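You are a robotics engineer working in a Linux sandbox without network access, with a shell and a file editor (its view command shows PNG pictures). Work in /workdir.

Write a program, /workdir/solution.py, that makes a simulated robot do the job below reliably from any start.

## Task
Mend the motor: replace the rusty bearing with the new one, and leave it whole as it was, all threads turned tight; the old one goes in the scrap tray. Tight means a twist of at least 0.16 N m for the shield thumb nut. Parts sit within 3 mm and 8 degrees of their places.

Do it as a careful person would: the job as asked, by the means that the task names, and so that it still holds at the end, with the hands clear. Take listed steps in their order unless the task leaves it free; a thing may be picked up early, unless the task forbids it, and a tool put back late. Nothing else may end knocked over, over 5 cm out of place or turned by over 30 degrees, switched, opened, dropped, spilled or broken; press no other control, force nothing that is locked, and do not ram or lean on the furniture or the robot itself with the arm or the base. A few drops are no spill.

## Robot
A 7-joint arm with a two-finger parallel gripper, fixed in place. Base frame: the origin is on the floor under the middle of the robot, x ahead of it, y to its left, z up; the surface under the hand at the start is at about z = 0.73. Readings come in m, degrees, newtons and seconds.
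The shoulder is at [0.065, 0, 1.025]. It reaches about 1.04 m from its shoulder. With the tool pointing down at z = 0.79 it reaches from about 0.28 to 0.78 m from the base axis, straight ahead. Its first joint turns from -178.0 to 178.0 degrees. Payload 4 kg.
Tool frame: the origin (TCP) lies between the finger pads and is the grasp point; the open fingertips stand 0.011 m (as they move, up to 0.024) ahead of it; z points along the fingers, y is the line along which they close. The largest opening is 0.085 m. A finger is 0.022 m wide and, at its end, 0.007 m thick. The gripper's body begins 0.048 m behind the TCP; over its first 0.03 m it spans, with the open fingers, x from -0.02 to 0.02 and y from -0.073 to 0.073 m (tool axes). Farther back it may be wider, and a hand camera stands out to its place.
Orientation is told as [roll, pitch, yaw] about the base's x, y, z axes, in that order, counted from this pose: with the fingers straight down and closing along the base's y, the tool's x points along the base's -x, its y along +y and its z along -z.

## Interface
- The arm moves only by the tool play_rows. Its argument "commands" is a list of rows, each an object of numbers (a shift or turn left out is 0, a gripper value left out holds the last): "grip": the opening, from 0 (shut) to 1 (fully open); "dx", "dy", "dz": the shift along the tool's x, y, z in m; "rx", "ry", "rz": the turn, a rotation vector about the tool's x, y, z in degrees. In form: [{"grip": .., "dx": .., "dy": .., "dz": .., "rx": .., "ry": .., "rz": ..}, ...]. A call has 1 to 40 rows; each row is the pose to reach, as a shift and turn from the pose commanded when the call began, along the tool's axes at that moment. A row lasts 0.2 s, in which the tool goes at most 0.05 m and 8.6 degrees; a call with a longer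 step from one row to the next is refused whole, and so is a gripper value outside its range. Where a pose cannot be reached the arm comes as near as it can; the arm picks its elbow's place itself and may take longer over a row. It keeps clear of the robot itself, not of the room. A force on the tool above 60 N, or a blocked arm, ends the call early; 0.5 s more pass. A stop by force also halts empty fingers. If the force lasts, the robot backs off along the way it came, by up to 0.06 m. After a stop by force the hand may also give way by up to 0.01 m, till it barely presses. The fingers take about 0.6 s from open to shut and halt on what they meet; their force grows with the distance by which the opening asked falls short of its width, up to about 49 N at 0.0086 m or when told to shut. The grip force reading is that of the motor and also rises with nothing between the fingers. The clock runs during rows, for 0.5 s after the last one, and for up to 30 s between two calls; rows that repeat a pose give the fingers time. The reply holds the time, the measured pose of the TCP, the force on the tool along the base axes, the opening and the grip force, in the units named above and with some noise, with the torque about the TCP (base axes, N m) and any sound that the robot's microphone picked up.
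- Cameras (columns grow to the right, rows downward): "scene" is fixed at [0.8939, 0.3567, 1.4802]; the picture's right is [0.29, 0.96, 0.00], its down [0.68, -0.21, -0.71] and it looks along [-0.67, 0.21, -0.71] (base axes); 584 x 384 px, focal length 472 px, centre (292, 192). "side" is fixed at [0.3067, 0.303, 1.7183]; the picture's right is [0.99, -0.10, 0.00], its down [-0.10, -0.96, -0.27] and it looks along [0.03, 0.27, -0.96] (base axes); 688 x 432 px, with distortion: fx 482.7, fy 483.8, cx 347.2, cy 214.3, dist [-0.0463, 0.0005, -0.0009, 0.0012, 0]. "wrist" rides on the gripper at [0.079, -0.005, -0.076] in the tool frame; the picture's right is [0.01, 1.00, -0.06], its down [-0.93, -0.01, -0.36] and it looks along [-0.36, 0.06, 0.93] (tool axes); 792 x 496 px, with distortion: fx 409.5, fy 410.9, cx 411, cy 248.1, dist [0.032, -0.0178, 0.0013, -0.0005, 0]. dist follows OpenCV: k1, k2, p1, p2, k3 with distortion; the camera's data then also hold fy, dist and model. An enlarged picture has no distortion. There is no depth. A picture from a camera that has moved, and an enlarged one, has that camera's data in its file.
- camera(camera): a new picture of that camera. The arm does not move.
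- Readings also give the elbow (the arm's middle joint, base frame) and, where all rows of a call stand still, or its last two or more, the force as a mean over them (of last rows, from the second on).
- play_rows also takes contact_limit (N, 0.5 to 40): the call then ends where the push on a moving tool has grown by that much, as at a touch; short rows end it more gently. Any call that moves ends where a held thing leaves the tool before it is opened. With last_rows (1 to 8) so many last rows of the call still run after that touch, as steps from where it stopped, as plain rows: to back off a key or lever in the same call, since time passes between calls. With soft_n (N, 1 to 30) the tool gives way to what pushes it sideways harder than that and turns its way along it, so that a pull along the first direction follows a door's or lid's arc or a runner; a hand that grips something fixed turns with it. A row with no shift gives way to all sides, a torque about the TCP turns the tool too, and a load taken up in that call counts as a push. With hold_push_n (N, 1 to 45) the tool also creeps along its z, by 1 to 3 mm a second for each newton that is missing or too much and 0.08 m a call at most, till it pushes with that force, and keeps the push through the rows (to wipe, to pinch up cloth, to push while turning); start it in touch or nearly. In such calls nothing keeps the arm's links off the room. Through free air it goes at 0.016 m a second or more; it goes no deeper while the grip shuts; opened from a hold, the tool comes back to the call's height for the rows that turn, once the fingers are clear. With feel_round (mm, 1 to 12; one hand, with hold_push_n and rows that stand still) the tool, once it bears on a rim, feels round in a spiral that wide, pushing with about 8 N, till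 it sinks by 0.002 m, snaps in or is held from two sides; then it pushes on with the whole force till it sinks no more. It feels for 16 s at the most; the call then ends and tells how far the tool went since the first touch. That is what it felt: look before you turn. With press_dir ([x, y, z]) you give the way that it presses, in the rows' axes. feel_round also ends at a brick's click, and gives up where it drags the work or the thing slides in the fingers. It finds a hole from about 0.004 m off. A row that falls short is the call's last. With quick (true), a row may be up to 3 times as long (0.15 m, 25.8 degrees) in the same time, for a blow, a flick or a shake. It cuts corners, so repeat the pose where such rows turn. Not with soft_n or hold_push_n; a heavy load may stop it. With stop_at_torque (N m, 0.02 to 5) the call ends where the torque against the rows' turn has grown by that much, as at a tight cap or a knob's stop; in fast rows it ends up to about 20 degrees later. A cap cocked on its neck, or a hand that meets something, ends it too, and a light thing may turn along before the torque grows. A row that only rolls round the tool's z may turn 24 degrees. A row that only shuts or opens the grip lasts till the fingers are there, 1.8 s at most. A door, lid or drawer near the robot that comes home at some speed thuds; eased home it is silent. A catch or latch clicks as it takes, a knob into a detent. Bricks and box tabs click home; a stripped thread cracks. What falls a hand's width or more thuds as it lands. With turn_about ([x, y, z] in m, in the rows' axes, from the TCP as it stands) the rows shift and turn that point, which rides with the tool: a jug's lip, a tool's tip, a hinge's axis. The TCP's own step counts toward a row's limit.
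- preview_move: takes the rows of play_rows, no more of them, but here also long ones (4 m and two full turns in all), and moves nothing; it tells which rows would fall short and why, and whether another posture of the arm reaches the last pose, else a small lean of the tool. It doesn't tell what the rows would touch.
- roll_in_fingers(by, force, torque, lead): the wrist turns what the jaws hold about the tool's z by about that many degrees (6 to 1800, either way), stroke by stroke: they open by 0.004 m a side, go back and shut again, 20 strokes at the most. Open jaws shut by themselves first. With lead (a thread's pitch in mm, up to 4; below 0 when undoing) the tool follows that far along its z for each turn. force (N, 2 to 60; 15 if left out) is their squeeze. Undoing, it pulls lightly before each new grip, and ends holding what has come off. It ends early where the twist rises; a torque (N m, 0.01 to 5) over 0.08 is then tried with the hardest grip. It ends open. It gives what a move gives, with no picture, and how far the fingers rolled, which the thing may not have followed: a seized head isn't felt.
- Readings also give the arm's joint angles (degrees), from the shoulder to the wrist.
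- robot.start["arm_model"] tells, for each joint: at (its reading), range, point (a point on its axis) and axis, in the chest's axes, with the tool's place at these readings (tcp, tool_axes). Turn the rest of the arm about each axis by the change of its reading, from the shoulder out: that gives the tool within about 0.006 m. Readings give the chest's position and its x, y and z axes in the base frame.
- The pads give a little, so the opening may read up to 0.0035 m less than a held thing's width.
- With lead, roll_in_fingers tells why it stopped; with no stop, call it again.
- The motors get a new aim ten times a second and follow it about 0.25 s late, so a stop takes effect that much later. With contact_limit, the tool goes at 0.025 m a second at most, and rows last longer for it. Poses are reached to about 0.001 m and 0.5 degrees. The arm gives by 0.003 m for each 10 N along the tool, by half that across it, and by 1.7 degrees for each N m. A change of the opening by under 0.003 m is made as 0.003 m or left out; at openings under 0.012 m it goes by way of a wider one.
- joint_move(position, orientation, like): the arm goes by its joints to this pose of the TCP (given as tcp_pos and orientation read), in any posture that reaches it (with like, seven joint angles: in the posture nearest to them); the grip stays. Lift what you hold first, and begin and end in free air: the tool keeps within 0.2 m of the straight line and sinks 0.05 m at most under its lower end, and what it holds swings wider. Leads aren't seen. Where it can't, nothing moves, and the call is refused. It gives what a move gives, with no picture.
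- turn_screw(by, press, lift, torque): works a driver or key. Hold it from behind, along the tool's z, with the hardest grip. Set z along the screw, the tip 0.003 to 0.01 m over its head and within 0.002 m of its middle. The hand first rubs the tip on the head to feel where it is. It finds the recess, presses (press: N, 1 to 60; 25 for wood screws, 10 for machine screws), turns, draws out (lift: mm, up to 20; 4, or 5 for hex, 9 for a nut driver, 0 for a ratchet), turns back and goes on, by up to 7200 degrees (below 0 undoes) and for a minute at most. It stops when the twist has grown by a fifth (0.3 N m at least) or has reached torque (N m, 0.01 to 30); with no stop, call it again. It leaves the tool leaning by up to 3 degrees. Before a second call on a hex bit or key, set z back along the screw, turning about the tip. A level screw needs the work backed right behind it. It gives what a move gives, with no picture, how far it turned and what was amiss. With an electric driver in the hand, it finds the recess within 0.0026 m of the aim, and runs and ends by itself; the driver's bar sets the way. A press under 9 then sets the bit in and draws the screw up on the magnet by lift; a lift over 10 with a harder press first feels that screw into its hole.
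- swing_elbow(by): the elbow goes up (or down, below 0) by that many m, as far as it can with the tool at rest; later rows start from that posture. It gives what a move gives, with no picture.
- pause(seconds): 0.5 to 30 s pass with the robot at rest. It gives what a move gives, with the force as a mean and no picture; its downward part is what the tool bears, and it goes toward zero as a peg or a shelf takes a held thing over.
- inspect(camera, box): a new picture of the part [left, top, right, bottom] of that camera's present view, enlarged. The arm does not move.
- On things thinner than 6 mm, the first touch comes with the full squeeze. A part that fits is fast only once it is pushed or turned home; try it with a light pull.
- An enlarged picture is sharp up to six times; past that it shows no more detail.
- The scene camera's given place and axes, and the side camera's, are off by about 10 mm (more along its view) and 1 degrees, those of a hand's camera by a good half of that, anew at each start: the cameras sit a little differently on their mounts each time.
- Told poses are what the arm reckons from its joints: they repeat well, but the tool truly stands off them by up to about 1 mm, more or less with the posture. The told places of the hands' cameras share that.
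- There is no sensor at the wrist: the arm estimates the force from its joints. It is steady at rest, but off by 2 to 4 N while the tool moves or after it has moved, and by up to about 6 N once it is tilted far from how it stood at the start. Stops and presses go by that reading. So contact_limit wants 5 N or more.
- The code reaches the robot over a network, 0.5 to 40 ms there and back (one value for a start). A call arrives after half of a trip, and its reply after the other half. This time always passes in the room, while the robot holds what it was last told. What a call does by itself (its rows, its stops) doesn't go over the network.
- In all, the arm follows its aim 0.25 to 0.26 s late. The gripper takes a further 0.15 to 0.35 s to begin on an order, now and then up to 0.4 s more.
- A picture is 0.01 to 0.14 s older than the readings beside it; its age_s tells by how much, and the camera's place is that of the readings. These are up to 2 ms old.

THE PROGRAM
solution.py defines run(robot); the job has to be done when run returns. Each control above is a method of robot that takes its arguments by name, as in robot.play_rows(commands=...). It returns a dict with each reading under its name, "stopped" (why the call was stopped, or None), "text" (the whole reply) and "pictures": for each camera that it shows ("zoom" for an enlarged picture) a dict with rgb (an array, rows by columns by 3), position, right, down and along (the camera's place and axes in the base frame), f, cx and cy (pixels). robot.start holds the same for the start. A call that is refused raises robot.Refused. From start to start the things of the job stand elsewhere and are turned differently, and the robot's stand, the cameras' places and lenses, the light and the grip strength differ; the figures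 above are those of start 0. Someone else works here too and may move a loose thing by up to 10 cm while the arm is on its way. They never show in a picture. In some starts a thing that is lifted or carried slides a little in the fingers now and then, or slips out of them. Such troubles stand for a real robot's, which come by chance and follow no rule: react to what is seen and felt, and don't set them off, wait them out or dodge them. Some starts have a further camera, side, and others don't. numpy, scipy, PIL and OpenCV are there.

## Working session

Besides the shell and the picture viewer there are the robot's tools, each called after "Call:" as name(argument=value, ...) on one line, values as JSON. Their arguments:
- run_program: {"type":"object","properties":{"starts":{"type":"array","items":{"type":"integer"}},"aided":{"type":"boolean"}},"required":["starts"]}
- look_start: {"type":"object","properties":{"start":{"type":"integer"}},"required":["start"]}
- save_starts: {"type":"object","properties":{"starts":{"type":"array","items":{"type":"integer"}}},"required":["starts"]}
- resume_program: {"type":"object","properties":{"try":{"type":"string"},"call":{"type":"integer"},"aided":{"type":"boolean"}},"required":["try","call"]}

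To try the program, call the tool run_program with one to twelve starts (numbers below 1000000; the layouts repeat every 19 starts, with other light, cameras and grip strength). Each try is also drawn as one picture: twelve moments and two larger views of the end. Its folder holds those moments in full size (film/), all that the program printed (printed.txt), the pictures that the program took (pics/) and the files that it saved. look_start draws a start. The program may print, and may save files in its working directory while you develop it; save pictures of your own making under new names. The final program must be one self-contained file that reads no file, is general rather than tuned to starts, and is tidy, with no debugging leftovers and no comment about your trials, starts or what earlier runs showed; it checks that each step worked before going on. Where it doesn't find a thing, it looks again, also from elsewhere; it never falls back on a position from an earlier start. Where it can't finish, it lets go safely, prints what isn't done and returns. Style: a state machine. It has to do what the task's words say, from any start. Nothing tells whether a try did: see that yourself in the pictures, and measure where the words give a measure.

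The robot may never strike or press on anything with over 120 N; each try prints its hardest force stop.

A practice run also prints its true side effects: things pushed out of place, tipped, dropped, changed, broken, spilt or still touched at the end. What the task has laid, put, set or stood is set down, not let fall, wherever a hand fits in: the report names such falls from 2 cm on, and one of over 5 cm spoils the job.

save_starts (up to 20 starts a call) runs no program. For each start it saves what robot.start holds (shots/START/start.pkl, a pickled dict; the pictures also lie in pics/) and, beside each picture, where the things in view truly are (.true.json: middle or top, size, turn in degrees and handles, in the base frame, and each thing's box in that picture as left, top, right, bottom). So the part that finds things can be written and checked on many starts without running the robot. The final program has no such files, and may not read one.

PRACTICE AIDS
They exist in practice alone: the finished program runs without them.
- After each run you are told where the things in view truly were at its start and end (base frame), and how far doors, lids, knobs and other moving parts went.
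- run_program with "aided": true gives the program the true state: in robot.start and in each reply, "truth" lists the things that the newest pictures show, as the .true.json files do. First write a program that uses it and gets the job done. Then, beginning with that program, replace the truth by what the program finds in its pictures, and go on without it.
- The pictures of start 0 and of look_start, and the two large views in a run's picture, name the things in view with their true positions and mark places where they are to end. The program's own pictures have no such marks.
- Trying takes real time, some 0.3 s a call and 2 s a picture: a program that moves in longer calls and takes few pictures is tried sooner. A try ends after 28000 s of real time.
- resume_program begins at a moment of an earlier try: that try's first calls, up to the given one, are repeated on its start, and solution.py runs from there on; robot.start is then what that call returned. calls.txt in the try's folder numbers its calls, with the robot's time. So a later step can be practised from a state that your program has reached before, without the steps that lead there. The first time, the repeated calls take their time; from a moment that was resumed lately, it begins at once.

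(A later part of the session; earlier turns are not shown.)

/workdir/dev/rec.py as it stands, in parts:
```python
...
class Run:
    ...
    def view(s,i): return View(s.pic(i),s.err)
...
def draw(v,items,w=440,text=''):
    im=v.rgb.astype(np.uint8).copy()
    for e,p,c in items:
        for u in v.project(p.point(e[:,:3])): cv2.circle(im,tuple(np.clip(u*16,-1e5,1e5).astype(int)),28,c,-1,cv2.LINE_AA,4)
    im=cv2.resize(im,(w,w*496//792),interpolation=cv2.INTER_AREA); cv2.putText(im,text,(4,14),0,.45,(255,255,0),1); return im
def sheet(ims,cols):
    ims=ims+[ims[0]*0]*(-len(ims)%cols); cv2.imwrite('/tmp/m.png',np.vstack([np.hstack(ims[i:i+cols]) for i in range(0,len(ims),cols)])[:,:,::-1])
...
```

Call:
run_program(starts=[1,2,3,6,29,9], aided=true)

```text
start 1: the program ran to its end; ended at 436 s after 251 calls; force stops 0; side effects: motor shield is still touched; picture: runs/017_start1/film.png
truly, at the start (base frame, m): new bearing middle [0.235, 0.486, 0.745], turned 57.0 degrees; motor end shield middle [0.083, 0.636, 0.819], turned 15.0 degrees; motor fan middle [0.082, 0.643, 0.846], turned 15.0 degrees; shield thumb nut middle [0.024, 0.621, 0.824], turned -38.0 degrees; shield thumb nut middle [0.143, 0.652, 0.822], turned 15.0 degrees; shaft cap middle [0.083, 0.636, 0.876], turned 15.0 degrees; motor scrap top [0.368, 0.616, 0.755], turned 15.0 degrees
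truly, at the end (base frame, m): new bearing middle [0.235, 0.486, 0.745], turned 57.0 degrees; motor end shield middle [-0.125, 0.662, 0.772], turned 11.0 degrees; motor fan middle [-0.076, 0.575, 0.774], turned 16.0 degrees; shield thumb nut middle [0.216, 0.625, 0.76], turned -94.0 degrees; shield thumb nut middle [0.2, 0.689, 0.76], turned -49.0 degrees; shaft cap middle [0.215, 0.557, 0.759], turned 17.0 degrees; rusty bearing middle [0.082, 0.635, 0.818], turned 11.0 degrees; motor scrap top [0.368, 0.616, 0.755], turned 15.0 degrees; fan motor middle [0.082, 0.635, 0.815], turned 11.0 degrees; motor job board middle [0.086, 0.627, 0.746], turned 15.0 degrees; blue shirt middle [-0.429, 0.689, 0.787], its own corners (two of the hem, then the upper outer ends) [[-0.341, 0.721, 0.747], [-0.435, 0.668, 0.745], [-0.385, 0.834, 0.755], [-0.347, 0.649, 0.745]], the middle of its top edge [-0.545, 0.692, 0.748], 12% lying open; washing basket middle [-0.443, 0.709, 0.779], turned 105.0 degrees; motor leaflet middle [0.111, 0.932, 0.873], turned 21.0 degrees
PARK, shield: it does not come to stand
PARK, shield: it does not come to stand
PARK, shield: it does not come to stand
PARK, shield: it does not come to stand
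PARK, shield: it does not come to stand
Not done: the new bearing is not in place; the shield is not in place; the first nut is not in place; the second nut is not in place; the fan is not in place; the cap is not in place; the rusty bearing is not in the tray
sim 436.0 real 731 calls 251 pics 54

start 2: the program ran to its end; ended at 1044 s after 575 calls; force stops 0; side effects: none; picture: runs/017_start2/film.png
truly, at the start (base frame, m): new bearing middle [0.584, 0.349, 0.745], turned -8.0 degrees; motor end shield middle [0.451, 0.468, 0.807], turned -8.0 degrees; motor fan middle [0.452, 0.475, 0.833], turned -8.0 degrees; shield thumb nut middle [0.391, 0.477, 0.811], turned -35.0 degrees; shield thumb nut middle [0.511, 0.46, 0.81], turned -8.0 degrees; shaft cap middle [0.451, 0.468, 0.863], turned -8.0 degrees; motor scrap top [0.699, 0.332, 0.744], turned -8.0 degrees; fan motor middle [0.451, 0.468, 0.803], turned -8.0 degrees; blue shirt middle [0.0, 0.718, 0.776], its own corners (two of the hem, then the upper outer ends) [[0.095, 0.713, 0.736], [-0.013, 0.701, 0.734], [0.098, 0.834, 0.744], [0.06, 0.649, 0.733]], the middle of its top edge [-0.104, 0.766, 0.737], 12% lying open; motor job board middle [0.45, 0.459, 0.734], turned -8.0 degrees
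truly, at the end (base frame, m): new bearing middle [0.452, 0.469, 0.806], turned -55.0 degrees; motor end shield middle [0.451, 0.47, 0.807], turned -8.0 degrees; motor fan middle [0.452, 0.476, 0.833], turned -8.0 degrees; shield thumb nut middle [0.391, 0.478, 0.81], turned -52.0 degrees; shield thumb nut middle [0.512, 0.46, 0.81], turned -160.0 degrees; shaft cap middle [0.451, 0.469, 0.863], turned -14.0 degrees; rusty bearing middle [0.701, 0.333, 0.749], turned 81.0 degrees; motor scrap top [0.7, 0.333, 0.744], turned -8.0 degrees; fan motor middle [0.451, 0.469, 0.803], turned -8.0 degrees; motor job board middle [0.45, 0.459, 0.734], turned -8.0 degrees; motor leaflet middle [0.425, 0.763, 0.861], turned -13.0 degrees; scrap tray middle [0.7, 0.333, 0.751], turned -8.0 degrees
The motor is mended.
sim 1043.8 real 1745 calls 575 pics 118

start 3: the program ran to its end; ended at 982 s after 551 calls; force stops 0; side effects: none; picture: runs/017_start3/film.png
truly, at the start (base frame, m): new bearing middle [0.532, 0.345, 0.755], turned -3.0 degrees; motor end shield middle [0.378, 0.449, 0.818], turned -3.0 degrees; motor fan middle [0.378, 0.456, 0.845], turned -3.0 degrees; shield thumb nut middle [0.439, 0.446, 0.821], turned -3.0 degrees; shaft cap middle [0.378, 0.449, 0.876], turned -3.0 degrees; motor scrap top [0.657, 0.346, 0.754], turned -177.0 degrees; fan motor middle [0.378, 0.449, 0.814], turned -3.0 degrees; motor job board middle [0.377, 0.439, 0.744], turned -3.0 degrees
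truly, at the end (base frame, m): new bearing middle [0.379, 0.45, 0.817], turned -3.0 degrees; motor end shield middle [0.379, 0.45, 0.818], turned -3.0 degrees; motor fan middle [0.379, 0.457, 0.845], turned -3.0 degrees; shield thumb nut middle [0.317, 0.453, 0.821], turned 144.0 degrees; shield thumb nut middle [0.44, 0.446, 0.821], turned 17.0 degrees; shaft cap middle [0.379, 0.45, 0.876], turned -4.0 degrees; rusty bearing middle [0.66, 0.346, 0.759], turned 93.0 degrees; motor scrap top [0.658, 0.347, 0.754], turned -177.0 degrees; fan motor middle [0.379, 0.45, 0.814], turned -3.0 degrees; motor job board middle [0.378, 0.44, 0.744], turned -3.0 degrees; motor leaflet middle [0.364, 0.716, 0.871], turned -1.0 degrees; scrap tray middle [0.658, 0.347, 0.761], turned -177.0 degrees
The motor is mended.
sim 981.7 real 1606 calls 551 pics 109

start 6: the program ran to its end; ended at 1097 s after 608 calls; force stops 1, the hardest at 76 N; side effects: none; picture: runs/017_start6/film.png
truly, at the start (base frame, m): new bearing middle [0.525, 0.51, 0.748], turned 4.0 degrees; motor end shield middle [0.361, 0.596, 0.81], turned 4.0 degrees; motor fan middle [0.36, 0.603, 0.837], turned 4.0 degrees; shield thumb nut middle [0.422, 0.601, 0.814], turned -16.0 degrees; shaft cap middle [0.361, 0.596, 0.867], turned 4.0 degrees; motor scrap top [0.657, 0.526, 0.748], turned -69.0 degrees
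truly, at the end (base frame, m): new bearing middle [0.362, 0.598, 0.809], turned 0.0 degrees; motor end shield middle [0.362, 0.598, 0.81], turned 5.0 degrees; motor fan middle [0.361, 0.604, 0.837], turned 6.0 degrees; shield thumb nut middle [0.301, 0.593, 0.813], turned 154.0 degrees; shield thumb nut middle [0.422, 0.602, 0.813], turned -115.0 degrees; shaft cap middle [0.361, 0.597, 0.867], turned 25.0 degrees; rusty bearing middle [0.656, 0.525, 0.753], turned 28.0 degrees; motor scrap top [0.657, 0.526, 0.748], turned -69.0 degrees; fan motor middle [0.361, 0.597, 0.806], turned 5.0 degrees; motor job board middle [0.362, 0.587, 0.737], turned 4.0 degrees; motor leaflet middle [0.268, 0.883, 0.864], turned 12.0 degrees; scrap tray middle [0.657, 0.526, 0.755], turned -69.0 degrees
SECURE, cap: stopped in row 2: the arm was blocked (hand on something outside); the commanded pose is now the measured one
SECURE, cap: stopped in row 2: the force on the tool passed its limit at 76 N (the readings are from after the stop); the commanded pose is now the measured one
The motor is mended.
sim 1096.6 real 1859 calls 608 pics 116

start 29: the program ran to its end; ended at 1014 s after 568 calls; force stops 0; side effects: none; picture: runs/017_start29/film.png
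truly, at the start (base frame, m): new bearing middle [0.191, -0.61, 0.753], turned -105.0 degrees; motor end shield middle [0.321, -0.492, 0.812], turned -105.0 degrees; motor fan middle [0.327, -0.493, 0.837], turned -105.0 degrees; shield thumb nut middle [0.336, -0.436, 0.815], turned -105.0 degrees; shield thumb nut middle [0.307, -0.547, 0.816], turned -153.0 degrees; shaft cap middle [0.321, -0.492, 0.866], turned -105.0 degrees; motor scrap top [0.162, -0.722, 0.752], turned -105.0 degrees; scrap tray middle [0.162, -0.722, 0.759], turned -105.0 degrees
truly, at the end (base frame, m): new bearing middle [0.319, -0.492, 0.811], turned -105.0 degrees; motor end shield middle [0.319, -0.491, 0.812], turned -108.0 degrees; motor fan middle [0.325, -0.494, 0.837], turned -108.0 degrees; shield thumb nut middle [0.337, -0.437, 0.815], turned 148.0 degrees; shield thumb nut middle [0.301, -0.546, 0.815], turned -115.0 degrees; shaft cap middle [0.319, -0.491, 0.866], turned -104.0 degrees; rusty bearing middle [0.155, -0.724, 0.757], turned -11.0 degrees; motor scrap top [0.162, -0.722, 0.752], turned -105.0 degrees; fan motor middle [0.319, -0.491, 0.808], turned -108.0 degrees; motor job board middle [0.312, -0.489, 0.743], turned -105.0 degrees; motor leaflet middle [0.62, -0.541, 0.87], turned -113.0 degrees; scrap tray middle [0.162, -0.722, 0.759], turned -105.0 degrees
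The motor is mended.
sim 1014.4 real 1679 calls 568 pics 118

start 9: the program ran to its end; ended at 824 s after 574 calls; force stops 0; side effects: none; picture: runs/017_start9/film.png
truly, at the start (base frame, m): new bearing middle [0.376, 0.551, 0.742], turned 4.0 degrees; motor end shield middle [0.213, 0.633, 0.807], turned 4.0 degrees; motor fan middle [0.212, 0.64, 0.835], turned 4.0 degrees; shaft cap middle [0.213, 0.633, 0.867], turned 4.0 degrees; motor scrap top [0.509, 0.567, 0.74], turned 102.0 degrees
truly, at the end (base frame, m): new bearing middle [0.376, 0.551, 0.742], turned 4.0 degrees; motor end shield middle [-0.011, 0.701, 0.747], turned 4.0 degrees; motor fan middle [0.028, 0.532, 0.76], turned 4.0 degrees; shield thumb nut middle [0.328, 0.52, 0.745], turned -53.0 degrees; shield thumb nut middle [0.385, 0.625, 0.745], turned -52.0 degrees; shaft cap middle [0.346, 0.613, 0.745], turned 6.0 degrees; rusty bearing middle [0.345, 0.559, 0.747], turned 96.0 degrees; motor scrap top [0.509, 0.567, 0.74], turned 102.0 degrees; fan motor middle [0.213, 0.633, 0.803], turned 4.0 degrees; motor job board middle [0.214, 0.624, 0.731], turned 4.0 degrees; scrap tray middle [0.509, 0.567, 0.747], turned 102.0 degrees
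DISCARD, rusty bearing: the old bearing does not show in the tray
FETCH, rusty bearing: it is not to be seen
FETCH, rusty bearing: it is not to be seen
FETCH, rusty bearing: it is not to be seen
FETCH, rusty bearing: it is not to be seen
FETCH, rusty bearing: it is not to be seen
Not done: the new bearing is not in place; the shield is not in place; the first nut is not in place; the second nut is not in place; the fan is not in place; the cap is not in place; the rusty bearing is not in the tray
sim 823.8 real 1063 calls 574 pics 135
```

```bash
cd /workdir && sed -n '/take_off rusty/,/STATE fetch/p' runs/017_start9/log.txt | grep -v pause | cut -c1-175; echo; grep -E 'survey|roll ' runs/017_start*/log.txt | grep -v STATE | cut -c10-230
```

```text
 212  412.3 p44  STATE take_off rusty bearing 663
 213  413.6 p44      . play_ 1 -12.7,700.7,835.7 o 0.0,0.0,-175.5 F 0.2,-1.0,-0.6 w 46.3 0.1 j3 -10   
 214  414.7 p44      . play_ 2 -12.5,700.5,894.1 o 0.0,0.0,-175.5 F 0.2,1.7,-0.3 w 46.3 0.0 j3 -10   
 215  415.6 p44      . play_ 1 -12.6,701.3,924.5 o -1.9,-0.1,-175.6 F -0.3,0.3,0.7 w 46.3 0.1 j3 -10   
 216  416.4 p44      . joint 0 -12.7,701.0,923.6 o -1.8,-0.1,-175.6 F -0.3,0.6,0.2 w 46.3 0.0 j3 -10   
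 217  418.4 p44      . play_ 7 211.6,633.8,924.1 o -0.1,-0.1,-175.5 F 0.1,1.0,-0.1 w 46.3 0.1 j3 -11   
 220  419.4 p46    locate_motor (212.0,633.5,736.1|4.5|1.0684|0.0,0.0) [('213.0,633.0,803.0', 4.0, 0)]
 221  420.5 p46      . play_ 1 211.7,633.9,923.8 o 0.0,0.1,-175.6 F 0.7,-0.4,-0.4 w 46.3 0.1 j3 -11   
 222  425.0 p46      . play_ 20 211.7,633.0,823.6 o 0.1,0.1,-175.6 F -0.1,0.4,-0.2 w 46.3 0.0 j3 -10   
 223  426.8 p46      . play_ 1 212.2,633.3,824.9 o 0.0,0.1,-175.6 F 0.0,0.7,-0.4 w 34.0 50.7 j3 -10   
 226  427.9 p48    measure_hold foot -0.3,-0.0,24.7  seen -0.5,-0.5,24.7 axis 0.3,-0.3 [('213.0,633.0,806.0', 4.0, 0)]
 227  430.6 p48      . play_ 8 212.2,633.0,828.3 o 0.0,-0.3,-175.4 F 1.4,0.9,-11.6 w 34.0 50.6 j3 -10   
 228  433.1 p48      . play_ 8 211.9,633.3,833.9 o 0.0,-0.2,-175.5 F 0.9,-0.4,-7.5 w 34.0 50.6 j3 -11   
 229  435.7 p48      . play_ 8 212.0,633.3,838.8 o 0.2,-0.1,-175.3 F 1.2,0.0,-8.8 w 34.0 50.9 j3 -10   
 230  438.2 p48      . play_ 8 212.1,633.3,843.7 o 0.1,0.0,-175.3 F 0.5,-0.6,-9.3 w 34.0 51.1 j3 -10   
 231  440.8 p48      . play_ 8 212.4,633.4,848.7 o 0.2,0.0,-175.4 F 0.3,-0.8,-8.8 w 34.0 51.1 j3 -10   
 232  443.4 p48      . play_ 8 212.1,633.4,853.6 o 0.1,0.1,-175.5 F 0.7,-0.4,-7.6 w 34.0 50.8 j3 -10   
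 233  446.0 p48      . play_ 8 212.3,633.4,858.5 o 0.1,-0.2,-175.7 F 0.7,-0.3,-9.2 w 34.0 49.9 j3 -10   
 234  448.6 p48      . play_ 8 212.5,633.4,863.2 o 0.2,0.0,-175.4 F -0.5,0.0,-10.7 w 34.0 50.3 j3 -10   
 235  451.2 p48      . play_ 8 212.2,633.3,868.4 o 0.1,0.0,-175.5 F -0.1,-0.3,-8.8 w 34.0 50.5 j3 -10   
 236  453.8 p48      . play_ 8 212.2,633.2,873.3 o 0.2,-0.1,-175.3 F 0.2,-0.4,-8.4 w 34.0 51.2 j3 -10   
 237  456.4 p48      . play_ 8 212.1,633.2,878.2 o 0.1,0.0,-175.5 F -1.0,-0.2,-8.4 w 34.0 50.9 j3 -10   
 238  459.1 p48      . play_ 8 212.4,633.4,882.9 o 0.0,-0.3,-175.4 F 0.2,-0.3,-8.2 w 34.0 50.3 j3 -10   
 239  461.7 p48      . play_ 8 212.3,633.5,889.3 o 0.0,-0.2,-175.6 F -0.4,0.2,-6.8 w 34.0 50.6 j3 -10   
 240  464.4 p48      . play_ 8 211.7,634.1,897.1 o 0.0,0.1,-175.8 F 0.7,0.6,-0.5 w 34.0 51.0 j3 -10   
 241  465.3 p48      . play_ 1 211.8,633.3,925.3 o 0.1,0.2,-175.7 F 0.2,-0.7,-0.9 w 34.0 51.0 j3 -10   
 241  465.3 p48  STATE discard rusty bearing 785
 242  467.8 p48      . play_ 9 497.2,552.3,956.3 o -3.6,3.4,-175.7 F -0.3,0.1,-1.6 w 34.0 50.8 j3 -9   
 244  468.8 p49    locate_tray (360.3,555.1,757.1|180.0|1.0000|0.0,0.0) [('509.0,567.0,740.0', 102.0, None)]
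 245  472.0 p49      . play_ 12 360.2,555.3,924.6 o -0.1,-0.3,-90.2 F 0.5,0.6,-0.3 w 34.0 51.0 j3 -24   
 246  473.3 p49      . play_ 4 360.4,555.4,800.0 o 0.0,0.0,-89.8 F 0.1,-0.9,-0.2 w 34.0 51.3 j3 -23   
 249  474.4 p51    measure_hold foot -0.3,-0.0,24.7  seen -0.5,-0.6,25.1 axis 0.5,-0.3 [('361.0,554.0,781.0', 90.0, 0)]
 250  476.3 p51      . play_ 6 360.2,555.2,771.7 o 0.0,-0.1,-89.8 F 0.0,0.3,1.0 w 34.0 50.1 j3 -23   
 251  477.7 p51      . play_ 11 360.3,555.5,771.7 o 0.1,-0.1,-89.8 F -0.3,-0.3,0.2 w 34.0 50.8 j3 -22 stopped in row 4: the force on the tool chang  
 252  478.8 p51      . play_ 1 360.3,555.5,771.6 o 0.1,-0.1,-89.8 F -0.1,-0.2,-0.4 w 46.1 0.0 j3 -22   
 253  481.7 p51      . play_ 11 360.5,555.3,955.4 o 0.0,-0.2,-175.6 F 1.0,0.7,-0.5 w 46.1 0.0 j3 -5   
 254  482.5 p51      . joint 0 360.7,555.2,955.4 o 0.0,-0.2,-175.6 F 1.1,0.6,-0.5 w 46.1 0.1 j3 -5   
 257  485.5 p52      . play_ 3 441.3,543.7,1015.9 o -2.2,1.7,-175.5 F 0.2,-0.4,0.1 w 46.1 0.1 j3 -4   
 259  486.5 p53    locate_tray (509.3,567.8,757.1|101.3|1.0000|0.0,0.0) [('509.0,567.0,740.0', 102.0, None)]
 259  486.5 p53  SETBACK discard the old bearing does not show in the tray
 259  486.5 p53  STATE recover rusty bearing 812
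 260  488.2 p53      . play_ 1 441.6,543.6,1016.5 o -2.2,1.7,-175.5 F -0.2,0.3,-0.7 w 46.1 0.0 j3 -4   
 261  488.9 p53      . play_ 1 441.4,543.7,1016.2 o -2.2,1.7,-175.5 F -0.1,0.3,-0.6 w 46.1 0.1 j3 -4   
 261  488.9 p53  STATE choose rusty bearing 813
 261  488.9 p53  STATE fetch rusty bearing 813

start1/log.txt:  47   52.5 p17    survey tray (367.7,617.3,772.4|14.9|1.0000|0.0,0.0) new (237.4,490.6,747.2|0.0|1.0219|0.0,0.0) spots ['-194.8,76.7', '124.5,-45.6', '125.5,20.4', '-182.9,-96.1', '107.0,-111.3']
start2/log.txt:  48   54.0 p18    survey tray (700.9,332.3,761.0|171.9|1.0000|0.0,0.0) new (586.1,349.7,742.9|0.0|1.0121|0.0,0.0) spots ['-202.7,59.2', '122.3,-34.6', '124.9,30.4', '-173.8,-110.4', '95.5,-127.5']
start2/log.txt: 418  763.8 p87    before roll [('391.0,477.0,810.0', -52.0, 0), ('579.0,481.0,748.0', 170.0, 0)]
start2/log.txt: 420  776.1 p88    after roll [('391.0,477.0,810.0', -52.0, 0), ('579.0,481.0,748.0', 170.0, 0)] the twist at the wrist rose to the torque asked for 1.0
start2/log.txt: 480  937.4 p98    before roll [('511.0,460.0,810.0', -160.0, 0)]
start2/log.txt: 482  948.6 p99    after roll [('512.0,460.0,810.0', -160.0, 0)] the twist at the wrist rose to the torque asked for 2.0
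start29/log.txt:  47   54.4 p17    survey tray (162.0,-723.4,769.2|75.0|1.0000|0.0,0.0) new (191.9,-613.1,755.7|0.0|0.9603|0.0,0.0) spots ['-197.6,60.1', '117.1,26.4', '-275.3,-22.2', '-171.7,-102.6', '117.8,-39.6']
start29/log.txt: 411  736.7 p86    before roll [('336.0,-436.0,815.0', 150.0, 0), ('368.0,-220.0,756.0', 151.0, 0)]
start29/log.txt: 413  748.6 p87    after roll [('337.0,-435.0,815.0', 149.0, 0), ('368.0,-220.0,756.0', 151.0, 0)] the twist at the wrist rose to the torque asked for 0.0
start29/log.txt: 472  905.0 p97    before roll [('337.0,-436.0,815.0', 149.0, 0), ('301.0,-545.0,815.0', -115.0, 0)]
start29/log.txt: 474  916.7 p98    after roll [('337.0,-437.0,815.0', 148.0, 0), ('301.0,-546.0,815.0', -116.0, 0)] the twist at the wrist rose to the torque asked for 0.0
start3/log.txt:  49   50.2 p18    survey tray (659.0,346.0,771.1|3.4|1.0000|0.0,0.0) new (534.4,346.1,753.8|0.0|1.0302|0.0,0.0) spots ['-199.6,70.5', '126.0,-38.0', '126.9,26.1', '-179.2,-104.7', '102.0,-123.2']
start3/log.txt: 399  709.5 p81    before roll [('317.0,453.0,821.0', 140.0, 0), ('506.0,469.0,758.0', -56.0, 0)]
start3/log.txt: 401  720.8 p82    after roll [('316.0,453.0,821.0', 144.0, 0), ('506.0,469.0,758.0', -56.0, 0)] the twist at the wrist rose to the torque asked for 1.0
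start3/log.txt: 460  879.5 p92    before roll [('440.0,446.0,821.0', 12.0, 0)]
start3/log.txt: 462  890.9 p93    after roll [('440.0,446.0,821.0', 17.0, 0)] the twist at the wrist rose to the torque asked for 1.0
start6/log.txt:  48   54.6 p17    survey tray (657.8,526.5,764.1|110.6|1.0000|0.0,0.0) new (526.6,511.6,746.7|0.0|1.0162|0.0,0.0) spots ['-199.1,68.5', '-290.2,-112.7', '121.0,-42.0', '-177.2,-105.9', '97.9,-128.4']
start6/log.txt: 404  762.8 p82    before roll [('300.0,592.0,813.0', 156.0, 0), ('485.0,565.0,751.0', -71.0, 0)]
start6/log.txt: 406  774.2 p83    after roll [('300.0,592.0,813.0', 153.0, 0), ('485.0,565.0,751.0', -71.0, 0)] the twist at the wrist rose to the torque asked for 1.0
start6/log.txt: 468  949.7 p93    before roll [('422.0,602.0,813.0', -105.0, 0)]
start6/log.txt: 470  960.9 p94    after roll [('422.0,602.0,813.0', -115.0, 0)] the twist at the wrist rose to the torque asked for 1.0
start9/log.txt:  41   46.3 p15    survey tray (508.8,567.9,757.1|101.3|1.0000|0.0,0.0) new (376.1,552.4,737.9|0.0|1.0684|0.0,0.0) spots ['-218.0,85.4', '106.8,-120.8', '170.8,-21.5', '-191.9,-93.2', '130.0,-30.3']
```

```bash
cd /workdir && sed -n '/take_off shield/,/STATE recover/p' runs/017_start1/log.txt | grep -v pause | cut -c1-175; echo; sed -n '/mount cap/,/STATE inspect/p' runs/017_start6/log.txt | grep -v pause | cut -c1-150
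```

```text
 188  369.6 p45  STATE take_off shield 606
 189  370.9 p45      . play_ 1 214.7,624.9,850.8 o -0.1,-0.1,-169.0 F 1.4,1.4,-1.2 w 55.8 0.0 j3 -20   
 190  372.0 p45      . play_ 3 214.9,624.5,933.3 o -0.1,-0.1,-169.0 F 0.3,1.3,-0.8 w 55.8 0.1 j3 -20   
 191  373.3 p45      . play_ 4 82.3,635.8,932.8 o 0.0,0.2,-169.2 F 2.0,1.2,0.4 w 55.8 0.0 j3 -21   
 192  374.0 p45      . joint 0 81.8,636.0,932.9 o 0.0,0.0,-169.2 F 2.2,-0.2,0.1 w 55.8 0.1 j3 -21   
 195  375.0 p47    locate_motor (81.8,635.8,751.4|10.8|1.0219|0.0,0.0) [('82.0,635.0,815.0', 11.0, 0)]
 196  375.9 p47      . play_ 1 81.9,636.0,932.9 o 0.0,0.0,-169.2 F 2.2,-0.2,0.1 w 55.8 0.1 j3 -21   
 197  380.3 p47      . play_ 19 81.9,635.8,837.8 o 0.0,0.0,-169.1 F -1.3,2.3,0.7 w 55.8 0.0 j3 -19   
 198  381.9 p47      . play_ 1 81.9,635.7,837.7 o -0.1,0.0,-169.1 F -1.2,2.4,0.9 w 44.1 39.1 j3 -19   
 200  382.9 p48    measure_hold foot -0.0,-0.0,29.1  seen -0.2,-0.3,29.7 axis 0.0,-0.2 [('82.0,635.0,819.0', 11.0, 0)]
 201  383.8 p48      . play_ 2 82.4,636.2,845.7 o -0.1,0.0,-169.1 F -1.2,1.7,-2.8 w 44.1 38.6 j3 -19   
 202  384.7 p48      . play_ 2 82.1,635.3,853.6 o -0.1,0.0,-169.1 F 0.4,0.5,-2.4 w 44.1 38.7 j3 -19   
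 203  385.6 p48      . play_ 2 81.8,635.6,861.9 o -0.1,0.0,-169.1 F 0.2,0.7,-3.5 w 44.1 38.8 j3 -19   
 204  386.6 p48      . play_ 2 81.2,636.2,870.7 o -0.1,0.0,-169.1 F -0.3,1.1,-3.3 w 44.1 39.1 j3 -19   
 205  387.4 p48      . play_ 2 82.3,635.8,878.4 o 0.0,0.0,-169.1 F 0.7,1.2,-1.4 w 44.1 38.4 j3 -19   
 206  388.4 p48      . play_ 2 82.3,635.9,886.5 o -0.1,0.0,-169.1 F -1.0,1.5,-3.4 w 44.1 38.7 j3 -19   
 207  389.3 p48      . play_ 2 81.7,635.5,894.9 o 0.0,0.0,-169.1 F 0.0,2.5,-2.7 w 44.1 39.2 j3 -19   
 208  390.2 p48      . play_ 2 82.2,635.8,903.3 o -0.1,0.0,-169.1 F -0.5,1.2,-2.6 w 44.1 38.9 j3 -19   
 209  391.1 p48      . play_ 2 82.0,635.9,911.5 o -0.1,0.0,-169.1 F -0.2,0.3,-2.9 w 44.1 38.9 j3 -19   
 210  391.8 p48      . play_ 1 81.4,635.5,938.2 o 0.0,0.0,-169.1 F 1.0,1.5,-1.8 w 44.1 38.9 j3 -19   
 210  391.8 p48  STATE park shield 636
 211  393.5 p48      . play_ 6 -124.3,661.2,938.0 o 0.0,0.1,-169.2 F 0.7,2.7,-1.3 w 44.1 38.9 j3 -16   
 212  394.8 p48      . play_ 4 -124.9,660.8,815.3 o -0.1,0.0,-169.2 F -0.8,1.8,-0.6 w 44.1 38.7 j3 -17   
 214  395.8 p49    measure_hold foot -0.0,-0.0,29.1  seen -0.6,-0.4,30.0 axis -0.1,-0.1 [('-125.0,661.0,797.0', 11.0, 0)]
 215  397.6 p49      . play_ 6 -124.8,661.6,791.8 o 0.1,0.1,-169.2 F -0.6,2.8,5.2 w 44.1 38.8 j3 -17   
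 216  399.1 p49      . play_ 11 -125.0,661.9,789.9 o 0.5,0.2,-169.2 F 0.1,0.6,-0.7 w 44.1 39.1 j3 -17 stopped in row 5: the force on the tool chang  
 216  399.1 p49  SETBACK park it does not come to stand
 216  399.1 p49  STATE recover shield 649

 527 1020.5 p105 STATE mount cap 1689
 528 1022.0 p105     . play_ 5 362.4,597.8,926.1 o 0.1,0.1,-175.3 F 2.5,1.7,-0.1 w 20.3 42.9 j3 -15   
 531 1023.0 p107   locate_motor (361.9,597.6,743.1|5.3|1.0162|0.0,0.0) [('361.0,597.0,806.0', 5.0, 0)]
 532 1023.9 p107     . play_ 1 362.2,597.9,911.4 o 0.0,0.0,-174.8 F 0.4,1.5,1.9 w 20.3 43.4 j3 -15   
 535 1024.9 p109   measure_hold foot 0.3,-0.3,25.2 SLID seen 0.5,-0.8,24.9 axis 0.2,-0.4 [('364.0,598.0,921.0', 5.0, 3)]
 536 1025.7 p109     . play_ 1 361.6,596.9,909.7 o -0.5,0.2,-174.8 F 0.3,1.8,0.8 w 20.3 42.4 j3 -15   
 539 1026.7 p111   measure_hold foot -0.1,-0.6,23.7 SLID seen 0.2,-1.1,23.4 axis 0.3,-0.3 [('363.0,597.0,920.0', 5.0, 3)]
 540 1027.5 p111     . play_ 1 361.4,597.1,908.5 o -0.4,0.2,-174.8 F -0.1,1.7,0.8 w 20.3 43.0 j3 -15   
 543 1028.5 p113   measure_hold foot -0.1,-0.6,23.7  seen 1.0,-0.9,23.0 axis 0.6,-0.0 [('363.0,597.0,919.0', 5.0, 3)]
 544 1029.9 p113     . play_ 4 361.9,596.9,891.4 o -0.4,0.1,-174.8 F 0.7,1.4,1.1 w 20.3 42.2 j3 -15   
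 545 1032.3 p113     . play_ 11 361.8,596.6,883.3 o -0.4,0.1,-174.8 F 1.0,1.7,2.1 w 20.3 42.9 j3 -15 stopped in row 9: the force on the tool chang  
 546 1033.4 p113     . play_ 1 361.7,596.5,883.2 o -0.4,0.1,-174.8 F 1.2,2.2,1.3 w 34.4 0.0 j3 -15   
 546 1033.4 p113 STATE secure cap 1717
 547 1034.3 p113     . play_ 1 362.0,596.7,906.9 o -0.4,0.2,-174.8 F 1.2,2.2,0.4 w 34.4 0.0 j3 -15   
 548 1035.6 p113     . play_ 1 361.9,596.6,907.0 o -0.4,0.1,-174.8 F 1.1,2.0,0.1 w 7.2 0.0 j3 -15   
 549 1036.3 p113     . play_ 1 361.6,597.2,906.9 o 0.1,-0.1,-174.8 F 2.2,1.8,0.1 w 7.2 0.1 j3 -15   
 550 1037.0 p113     . joint 0 361.6,597.2,906.9 o 0.1,-0.1,-174.8 F 2.1,1.7,0.2 w 7.2 0.1 j3 -15   
 551 1038.6 p113     . play_ 12 361.5,597.4,906.7 o 0.1,-0.1,-174.8 F 2.1,1.3,1.6 w 7.2 0.1 j3 -15 stopped in row 5: the force on the tool chang  
 551 1038.6 p113   touch_top 7.63
 552 1040.4 p113     . play_ 2 360.9,598.5,907.4 o -0.4,0.2,-174.8 F 1.2,0.0,6.3 w 0.0 6.1 j3 -15   
 553 1041.3 p113     . play_ 2 361.0,598.4,907.2 o -0.4,0.2,-174.8 F 0.3,-1.1,9.9 w 0.0 6.6 j3 -15   
 554 1042.2 p113     . play_ 2 360.9,598.2,907.0 o -0.6,0.3,-174.8 F 0.1,-1.0,13.5 w 0.0 6.4 j3 -15   
 555 1043.1 p113     . play_ 2 360.9,598.1,906.9 o -0.7,0.4,-174.8 F -0.6,-2.4,18.4 w 0.0 5.8 j3 -15   
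 556 1044.0 p113     . play_ 2 360.8,598.3,907.0 o -0.8,0.5,-174.8 F -1.3,-3.8,22.4 w 0.0 5.9 j3 -15   
 557 1044.9 p113     . play_ 2 360.7,598.0,906.9 o -1.0,0.6,-174.9 F -1.5,-3.8,25.6 w 0.0 6.0 j3 -15   
 558 1045.8 p113     . play_ 2 360.5,597.9,906.8 o -1.1,0.8,-174.9 F -1.1,-4.8,30.5 w 0.0 6.3 j3 -15   
 559 1046.8 p113     . play_ 2 360.4,597.5,906.5 o -1.3,1.0,-175.0 F -1.2,-5.1,33.7 w 0.0 6.8 j3 -15   
 560 1047.7 p113     . play_ 2 360.1,597.3,906.3 o -1.5,1.1,-174.9 F -1.8,-5.7,37.8 w 0.0 6.1 j3 -15   
 561 1048.6 p113     . play_ 2 359.6,597.1,906.2 o -1.6,1.1,-174.9 F -2.9,-6.1,41.5 w 0.0 6.2 j3 -15   
 562 1049.5 p113     . play_ 2 359.3,596.9,906.1 o -1.8,1.4,-174.9 F -2.2,-6.2,44.7 w 0.0 6.9 j3 -15   
 563 1050.9 p113     . play_ 2 359.2,598.4,907.3 o -2.0,1.6,-175.0 F 1.3,0.3,4.7 w 2.3 0.0 j3 -14 stopped in row 2: the arm was blocked (hand o  
 563 1050.9 p113 SETBACK secure stopped in row 2: the arm was blocked (hand on something outside); the commanded pose is now the measured one
 563 1050.9 p113 STATE recover cap 1771
 564 1051.6 p113     . play_ 1 360.2,598.3,907.1 o -2.1,1.6,-175.0 F 2.2,0.7,4.4 w 6.8 0.1 j3 -14   
 565 1052.7 p113     . play_ 1 360.0,598.2,904.9 o -1.6,1.4,-175.0 F 2.0,1.4,0.7 w 34.7 0.0 j3 -14   
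 566 1053.4 p113     . play_ 1 359.9,597.6,921.2 o -1.7,1.4,-175.0 F 1.3,3.2,0.3 w 34.7 0.0 j3 -14   
 566 1053.4 p113 STATE choose cap 1776
 566 1053.4 p113 STATE secure cap 1776
 567 1054.1 p113     . play_ 1 360.2,597.9,941.5 o -1.8,1.5,-175.0 F 0.3,2.2,0.3 w 34.7 0.1 j3 -14   
 568 1055.2 p113     . play_ 1 359.9,598.0,942.3 o -1.8,1.5,-175.0 F 0.6,2.3,0.6 w 5.6 0.0 j3 -14   
 569 1055.9 p113     . play_ 1 362.0,597.9,942.1 o 0.1,0.1,-174.5 F 0.3,2.5,0.3 w 5.6 0.0 j3 -14   
 570 1056.7 p113     . joint 0 362.4,597.7,944.4 o 0.1,0.1,-174.5 F 0.4,2.0,-0.2 w 5.6 0.1 j3 -14   
 571 1058.8 p113     . play_ 8 361.6,597.4,906.4 o 0.1,0.1,-174.5 F 0.5,2.2,2.7 w 5.6 0.4 j3 -14   
 572 1060.3 p113     . play_ 11 361.8,597.9,906.6 o 0.2,0.1,-174.5 F 0.8,2.2,1.6 w 5.6 0.8 j3 -14 stopped in row 5: the force on the tool chang  
 572 1060.3 p113   touch_top 7.53
 573 1061.2 p113     . play_ 2 362.0,598.3,906.4 o 0.0,0.2,-174.5 F 0.6,1.7,5.2 w 5.6 0.5 j3 -14   
 574 1062.1 p113     . play_ 2 361.9,597.9,906.2 o -0.1,0.3,-174.5 F 0.3,1.2,8.5 w 5.6 0.9 j3 -14   
 575 1063.0 p113     . play_ 2 362.0,598.1,906.1 o -0.2,0.4,-174.5 F -0.3,0.1,13.4 w 5.6 0.7 j3 -14   
 576 1063.9 p113     . play_ 2 362.0,597.9,905.9 o -0.3,0.4,-174.5 F -0.7,-0.8,17.0 w 5.9 1.4 j3 -14   
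 577 1064.8 p113     . play_ 2 361.7,597.1,905.6 o -0.3,0.4,-174.5 F -1.6,-2.6,20.8 w 5.9 1.8 j3 -14   
 578 1065.8 p113     . play_ 2 361.2,596.7,905.3 o -0.4,0.4,-174.5 F -2.1,-3.5,24.6 w 5.9 0.9 j3 -14   
 579 1066.7 p113     . play_ 2 359.8,597.5,898.9 o -0.2,0.2,-174.6 F 2.3,0.0,3.7 w 5.6 0.7 j3 -14 stopped in row 2: the force on the tool passe snap 
 579 1066.7 p113 SETBACK secure stopped in row 2: the force on the tool passed its limit at 76 N (the readings are from after the stop); the commanded
 579 1066.7 p113 STATE recover cap 1806
 580 1067.4 p113     . play_ 1 359.3,597.7,898.9 o -0.3,0.1,-174.6 F 2.7,1.0,3.3 w 5.6 0.5 j3 -14   
 581 1068.5 p113     . play_ 1 358.8,597.3,897.9 o -0.3,0.1,-174.6 F 0.3,1.2,0.8 w 34.7 0.2 j3 -14   
 582 1069.2 p113     . play_ 1 358.6,597.4,922.6 o -0.2,0.1,-174.6 F -0.4,1.9,-0.1 w 34.7 0.1 j3 -14   
 582 1069.2 p113 STATE choose cap 1811
 582 1069.2 p113 STATE secure cap 1811
 583 1070.0 p113     . play_ 1 358.6,597.1,943.0 o -0.2,0.1,-174.6 F -0.4,0.8,-0.5 w 34.7 0.1 j3 -14   
 584 1071.5 p113     . play_ 1 358.7,597.4,943.4 o -0.2,0.1,-174.6 F -0.6,0.5,0.9 w 5.2 0.0 j3 -14   
 585 1072.2 p113     . play_ 1 361.1,597.7,943.7 o -0.2,0.1,-174.6 F -0.7,0.7,0.7 w 5.2 0.1 j3 -13   
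 586 1072.9 p113     . joint 0 362.0,597.1,944.4 o -0.2,0.1,-174.6 F -0.4,0.8,0.2 w 5.2 0.1 j3 -13   
 587 1075.0 p113     . play_ 8 361.9,597.5,904.2 o -0.2,0.1,-174.6 F -0.7,0.6,1.3 w 5.2 0.0 j3 -13   
 588 1077.0 p113     . play_ 11 361.4,597.1,898.9 o -0.2,0.1,-174.6 F -1.0,1.0,2.7 w 5.2 0.4 j3 -13 stopped in row 8: the force on the tool chang  
 588 1077.0 p113   touch_top -0.17
 589 1077.9 p113     . play_ 2 361.3,597.1,898.9 o -0.3,0.1,-174.6 F -1.8,-0.1,6.9 w 5.2 1.8 j3 -13   
 590 1079.0 p113     . play_ 2 361.4,597.2,898.8 o -0.1,0.0,-174.6 F -1.8,-0.5,10.6 w 5.2 1.4 j3 -13   
 591 1079.8 p113     . play_ 2 361.4,597.2,898.8 o -0.2,0.1,-174.6 F -2.6,-2.4,14.2 w 5.2 1.3 j3 -13   
 592 1080.8 p113     . play_ 2 361.4,597.2,898.7 o -0.3,0.2,-174.6 F -3.5,-4.1,19.2 w 5.2 1.5 j3 -13   
 593 1081.7 p113     . play_ 2 361.3,597.1,898.7 o -0.5,0.3,-174.6 F -3.4,-3.6,22.4 w 5.2 1.8 j3 -13   
 594 1082.6 p113     . play_ 2 361.3,597.1,898.7 o -0.6,0.3,-174.6 F -4.0,-5.0,27.3 w 5.2 1.7 j3 -13   
 595 1083.5 p113     . play_ 2 361.3,597.0,898.6 o -0.8,0.5,-174.6 F -3.7,-4.1,30.9 w 5.2 1.5 j3 -13   
 596 1084.4 p113     . play_ 2 361.2,596.9,898.6 o -1.0,0.6,-174.6 F -4.0,-4.5,35.5 w 5.2 1.3 j3 -13   
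 597 1085.6 p113     . play_ 3 361.5,596.6,898.9 o 0.0,0.0,-174.6 F -0.5,1.4,3.9 w 5.2 0.1 j3 -13   
 598 1086.3 p113     . play_ 1 361.2,596.1,923.2 o 0.1,0.0,-174.5 F 0.0,2.1,0.0 w 5.2 0.1 j3 -13   
 598 1086.3 p113 STATE choose cap 1851
 598 1086.3 p113 STATE inspect  1851
```

```bash
cd /workdir && cat > dev/track.py <<'EOF'
import pickle,sys,numpy as np
R=pickle.load(open(f'/workdir/runs/{sys.argv[1]}/rec.pkl','rb')); names=sys.argv[2:]
last={}; n=0
for i,(name,k,r) in enumerate(R):
    if isinstance(r,str): continue
    n+=i>0
    if not r.get('pictures'): continue
    for t in r.get('truth') or ():
        if any(x in t['name'] for x in names):
            c=np.array(t.get('centre',t.get('top')))
            if t['name'] not in last or np.linalg.norm(c-last[t['name']][0])>0.004: print(n,t['name'],c,t['yaw'],t.get('tilt'),'last seen',last.get(t['name'],(0,0))[1])
            last[t['name']]=(c,n)
EOF
python3 dev/track.py 017_start1 'motor fan'; for s in 2 3 29; do echo; sed -n '/secure cap/,/STATE choose/p' runs/017_start$s/log.txt | sed -n '/touch_top/,$p' | cut -c20-130; done; sed -n '/fetch cap/,/mount cap/p' runs/017_start6/log.txt | grep -v pause | cut -c1-150
```

```text
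0 motor fan [0.082 0.643 0.846] 15.0 0 last seen 0
103 motor fan [-0.07   0.504  0.809] 11.0 0 last seen 90
109 motor fan [-0.07   0.504  0.774] 11.0 0 last seen 103
172 motor fan [-0.071  0.57   0.774] 14.0 0 last seen 156

touch_top 0.86
  . play_ 2 451.7,469.5,896.0 o -0.3,0.1,171.7 F -2.5,-1.2,6.8 w 4.8 0.3 j3 -3   
  . play_ 2 451.7,469.5,895.9 o -0.3,0.1,171.7 F -3.5,-2.4,11.0 w 4.8 0.4 j3 -3   
  . play_ 2 451.6,469.2,894.9 o -0.3,0.2,171.7 F -4.4,-3.5,15.4 w 5.1 0.7 j3 -3  snap 
  . play_ 2 451.6,469.2,894.9 o -0.5,0.3,171.7 F -4.6,-3.7,19.6 w 5.1 0.9 j3 -3   
  . play_ 2 451.6,469.3,894.9 o -0.6,0.3,171.7 F -5.4,-4.6,23.2 w 5.6 1.1 j3 -3   
  . play_ 2 451.5,469.4,894.9 o -0.8,0.4,171.6 F -5.5,-5.0,28.2 w 6.1 1.4 j3 -3   
  . play_ 2 451.5,469.5,894.8 o -0.8,0.5,171.6 F -6.3,-6.1,32.4 w 6.1 1.6 j3 -3   
  . play_ 2 451.5,469.4,894.8 o -1.0,0.6,171.6 F -6.0,-6.0,37.5 w 6.1 1.0 j3 -3   
  . play_ 3 451.7,469.4,895.1 o -0.2,0.1,171.7 F -2.0,0.4,3.4 w 5.1 0.3 j3 -3   
  . play_ 1 451.7,469.4,919.5 o -0.1,0.0,171.7 F -0.5,-0.7,-0.2 w 5.6 0.0 j3 -3   
ATE choose cap 1736

touch_top 1.07
  . play_ 2 379.7,450.6,908.6 o -0.2,0.0,176.5 F -0.8,-1.3,7.7 w 4.0 0.1 j3 -1   
  . play_ 2 379.7,450.6,908.4 o -0.2,0.1,176.5 F -1.7,-2.7,12.6 w 4.0 0.1 j3 -1   
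  . play_ 2 379.6,450.0,907.5 o -0.4,0.1,176.5 F -2.2,-2.8,15.6 w 4.0 0.6 j3 -1  snap 
  . play_ 2 379.5,450.0,907.6 o -0.5,0.2,176.5 F -2.9,-3.8,21.3 w 4.0 0.5 j3 -1   
  . play_ 2 379.6,450.2,907.5 o -0.5,0.2,176.5 F -3.5,-4.7,25.9 w 4.4 1.2 j3 -1   
  . play_ 2 379.5,450.1,907.5 o -0.7,0.4,176.5 F -3.5,-4.6,31.4 w 4.4 1.0 j3 -1   
  . play_ 2 379.4,450.1,907.4 o -0.9,0.5,176.5 F -3.5,-4.6,35.7 w 4.4 0.8 j3 -1   
  . play_ 3 379.7,450.3,907.7 o -0.1,0.0,176.5 F -0.4,-0.1,4.2 w 4.0 0.3 j3 -1   
  . play_ 1 379.2,449.6,932.1 o -0.1,0.0,176.5 F -0.4,1.2,0.1 w 5.7 0.1 j3 -1   
ATE choose cap 1598

touch_top 0.90
  . play_ 2 318.7,-492.5,897.7 o -0.1,0.1,71.8 F -0.8,-0.9,7.1 w 6.5 0.1 j3 8   
  . play_ 2 318.7,-492.6,897.5 o -0.2,0.2,71.8 F -0.7,-0.4,11.5 w 6.5 0.5 j3 8   
  . play_ 2 318.8,-492.5,897.3 o -0.3,0.3,71.8 F -1.2,0.9,16.1 w 6.5 0.2 j3 8   
  . play_ 2 318.9,-492.2,896.6 o -0.3,0.3,71.8 F -1.3,3.0,22.1 w 6.5 0.3 j3 8  snap 
  . play_ 2 318.9,-492.2,896.6 o -0.4,0.3,71.8 F -2.1,4.4,26.7 w 6.5 0.7 j3 8   
  . play_ 2 318.9,-492.1,896.5 o -0.6,0.6,71.8 F -2.8,4.2,32.6 w 6.8 0.8 j3 8   
  . play_ 2 319.0,-492.3,896.9 o 0.0,0.0,71.8 F 0.3,-0.9,4.3 w 6.5 0.1 j3 8   
  . play_ 1 318.4,-492.1,922.5 o 0.0,0.1,71.8 F -1.5,-0.5,-0.1 w 6.5 0.1 j3 8   
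ATE choose cap 1669
 510 1005.5 p100 STATE fetch cap 1668
 511 1006.4 p100     . play_ 1 361.7,598.0,924.1 o -0.2,-0.1,-175.4 F 0.9,2.1,-0.3 w 34.4 0.0 j3 -17   
 512 1007.9 p100     . play_ 5 469.3,476.2,962.8 o -0.2,-0.1,-175.3 F 0.0,3.3,1.1 w 34.4 0.0 j3 -18   
 513 1008.7 p100     . joint 0 469.3,476.5,962.3 o 0.0,0.0,-175.3 F 0.5,3.2,1.1 w 34.4 0.1 j3 -18   
 516 1010.8 p101     . play_ 2 470.0,477.3,923.8 o 0.0,0.0,-175.3 F 1.5,2.0,-0.2 w 34.4 0.1 j3 -17   
 517 1012.1 p101     . play_ 4 470.2,477.6,813.9 o 0.0,0.0,-175.3 F -0.7,1.8,0.2 w 34.4 0.1 j3 -16   
 520 1013.1 p103   locate (469.2,477.6,743.1|4.6|1.0162|0.0,0.0) heading 4.709873888478802 [('469.0,477.0,751.0', 3.0, 0)]
 521 1014.0 p103     . play_ 1 468.8,477.8,814.3 o 0.0,0.0,-175.3 F -0.2,1.7,-0.1 w 34.4 0.0 j3 -16   
 522 1016.3 p103     . play_ 9 469.3,477.0,769.5 o 0.0,0.0,-175.3 F 0.0,0.7,1.0 w 34.4 0.1 j3 -15   
 523 1017.6 p103     . play_ 1 469.4,477.0,769.6 o 0.0,0.0,-175.3 F 0.1,0.7,1.3 w 22.0 42.3 j3 -15   
 526 1018.6 p105   measure_hold foot -0.2,-0.0,26.5  seen 0.1,-0.6,26.2 axis -0.1,-0.0 [('469.0,477.0,751.0', 3.0, 0)]
 527 1020.5 p105     . play_ 6 468.3,477.7,926.2 o 0.1,-0.1,-175.3 F 1.7,2.5,-0.1 w 21.6 42.4 j3 -17   
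 527 1020.5 p105 STATE mount cap 1689
```

```bash
cd /workdir/dev && python3 - <<'EOF'
from rec import *
r=Run('017_start6')
sheet([draw(r.view(i),[],520,str(i)) for i in (104,105,106,108,109,113)],3)
for n,k,rep in r.R[521:556]:
    if n in('play_rows',) : print(n,{a:b for a,b in k.items() if a!='commands'},k['commands'][-1],rep['gripper_width'],rep['t'], [l for l in rep['text'].split('\n') if not any(l.startswith(x) for x in('t:','tcp','orie','contact','wrist','grip','joint','elbow','chest'))])
EOF
```

```text
play_rows {} {'dx': -0.00088, 'dy': 7.6e-05, 'dz': 0.0, 'rx': 0.0, 'ry': 0.0, 'rz': 0.0} 0.0344 1014.0 []
play_rows {'contact_limit': 7.0} {'dx': 0.0, 'dy': 0.0, 'dz': 0.044386, 'rx': 0.0, 'ry': 0.0, 'rz': 0.0} 0.0344 1016.3 []
play_rows {} {'dx': 0.0, 'dy': 0.0, 'dz': 0.0, 'rx': 0.0, 'ry': 0.0, 'rz': 0.0, 'grip': 0.0} 0.022 1017.6 ['mean force: [0.04, 0.71, 1.17]']
play_rows {} {'dx': 0.0, 'dy': 0.0, 'dz': -0.156667, 'rx': 0.0, 'ry': 0.0, 'rz': 0.0} 0.0216 1020.5 []
play_rows {} {'dx': -0.096932, 'dy': -0.128762, 'dz': 0.0, 'rx': 0.0, 'ry': 0.0, 'rz': 0.0} 0.0203 1022.0 []
play_rows {} {'dx': 2e-06, 'dy': 0.000399, 'dz': 0.016097, 'rx': 0.0, 'ry': 0.0, 'rz': -0.554161} 0.0203 1023.9 []
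play_rows {} {'dx': -0.00057, 'dy': 0.000453, 'dz': 0.001321, 'rx': 0.373964, 'ry': 0.2959, 'rz': -0.000966} 0.0203 1025.7 []
play_rows {} {'dx': 0.000306, 'dy': 0.000271, 'dz': 0.001437, 'rx': -0.033082, 'ry': 0.097097, 'rz': -0.000606} 0.0203 1027.5 []
play_rows {'contact_limit': 7.0} {'dx': -0.000111, 'dy': 9.6e-05, 'dz': 0.016112, 'rx': 0.0, 'ry': 0.0, 'rz': 0.0} 0.0203 1029.9 []
play_rows {'contact_limit': 7.0} {'dx': -0.000137, 'dy': 0.000119, 'dz': 0.019999, 'rx': 0.0, 'ry': 0.0, 'rz': 0.0} 0.0203 1032.3 ["stopped in row 9: the force on the tool changed by as much as was asked; the commanded pose now lies on the row's line, as far along as the tool got"]
play_rows {} {'dx': 0.0, 'dy': 0.0, 'dz': 0.0, 'rx': 0.0, 'ry': 0.0, 'rz': 0.0, 'grip': 0.4041838822469032} 0.0344 1033.4 ['mean force: [1.15, 2.05, 1.52]']
play_rows {} {'dx': 0.000163, 'dy': -0.000141, 'dz': -0.023774, 'rx': 0.0, 'ry': 0.0, 'rz': 0.0} 0.0344 1034.3 []
play_rows {} {'dx': 0.0, 'dy': 0.0, 'dz': 0.0, 'rx': 0.0, 'ry': 0.0, 'rz': 0.0, 'grip': 0.07172929408872762} 0.0072 1035.6 ['mean force: [1.2, 2.03, 0.16]']
play_rows {} {'dx': 0.0001, 'dy': -0.000715, 'dz': 5e-06, 'rx': -0.340881, 'ry': -0.392998, 'rz': 0.001169} 0.0072 1036.3 []
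play_rows {'contact_limit': 7.0} {'dx': 0.0, 'dy': 0.0, 'dz': 0.022, 'rx': 0.0, 'ry': 0.0, 'rz': 0.0} 0.0072 1038.6 ["stopped in row 5: the force on the tool changed by as much as was asked; the commanded pose now lies on the row's line, as far along as the tool got"]
play_rows {} {'dx': 0.0, 'dy': 0.0, 'dz': 0.0035, 'rx': 0.0, 'ry': 0.0, 'rz': 0.0} 0.0 1040.4 []
play_rows {} {'dx': -0.000102, 'dy': 0.000121, 'dz': 0.0035, 'rx': 0.0, 'ry': 0.0, 'rz': 0.0} 0.0 1041.3 []
play_rows {} {'dx': -0.000201, 'dy': 0.000222, 'dz': 0.0035, 'rx': 0.0, 'ry': 0.0, 'rz': 0.0} 0.0 1042.2 []
play_rows {} {'dx': -0.00022, 'dy': 0.000211, 'dz': 0.0035, 'rx': 0.0, 'ry': 0.0, 'rz': 0.0} 0.0 1043.1 []
```

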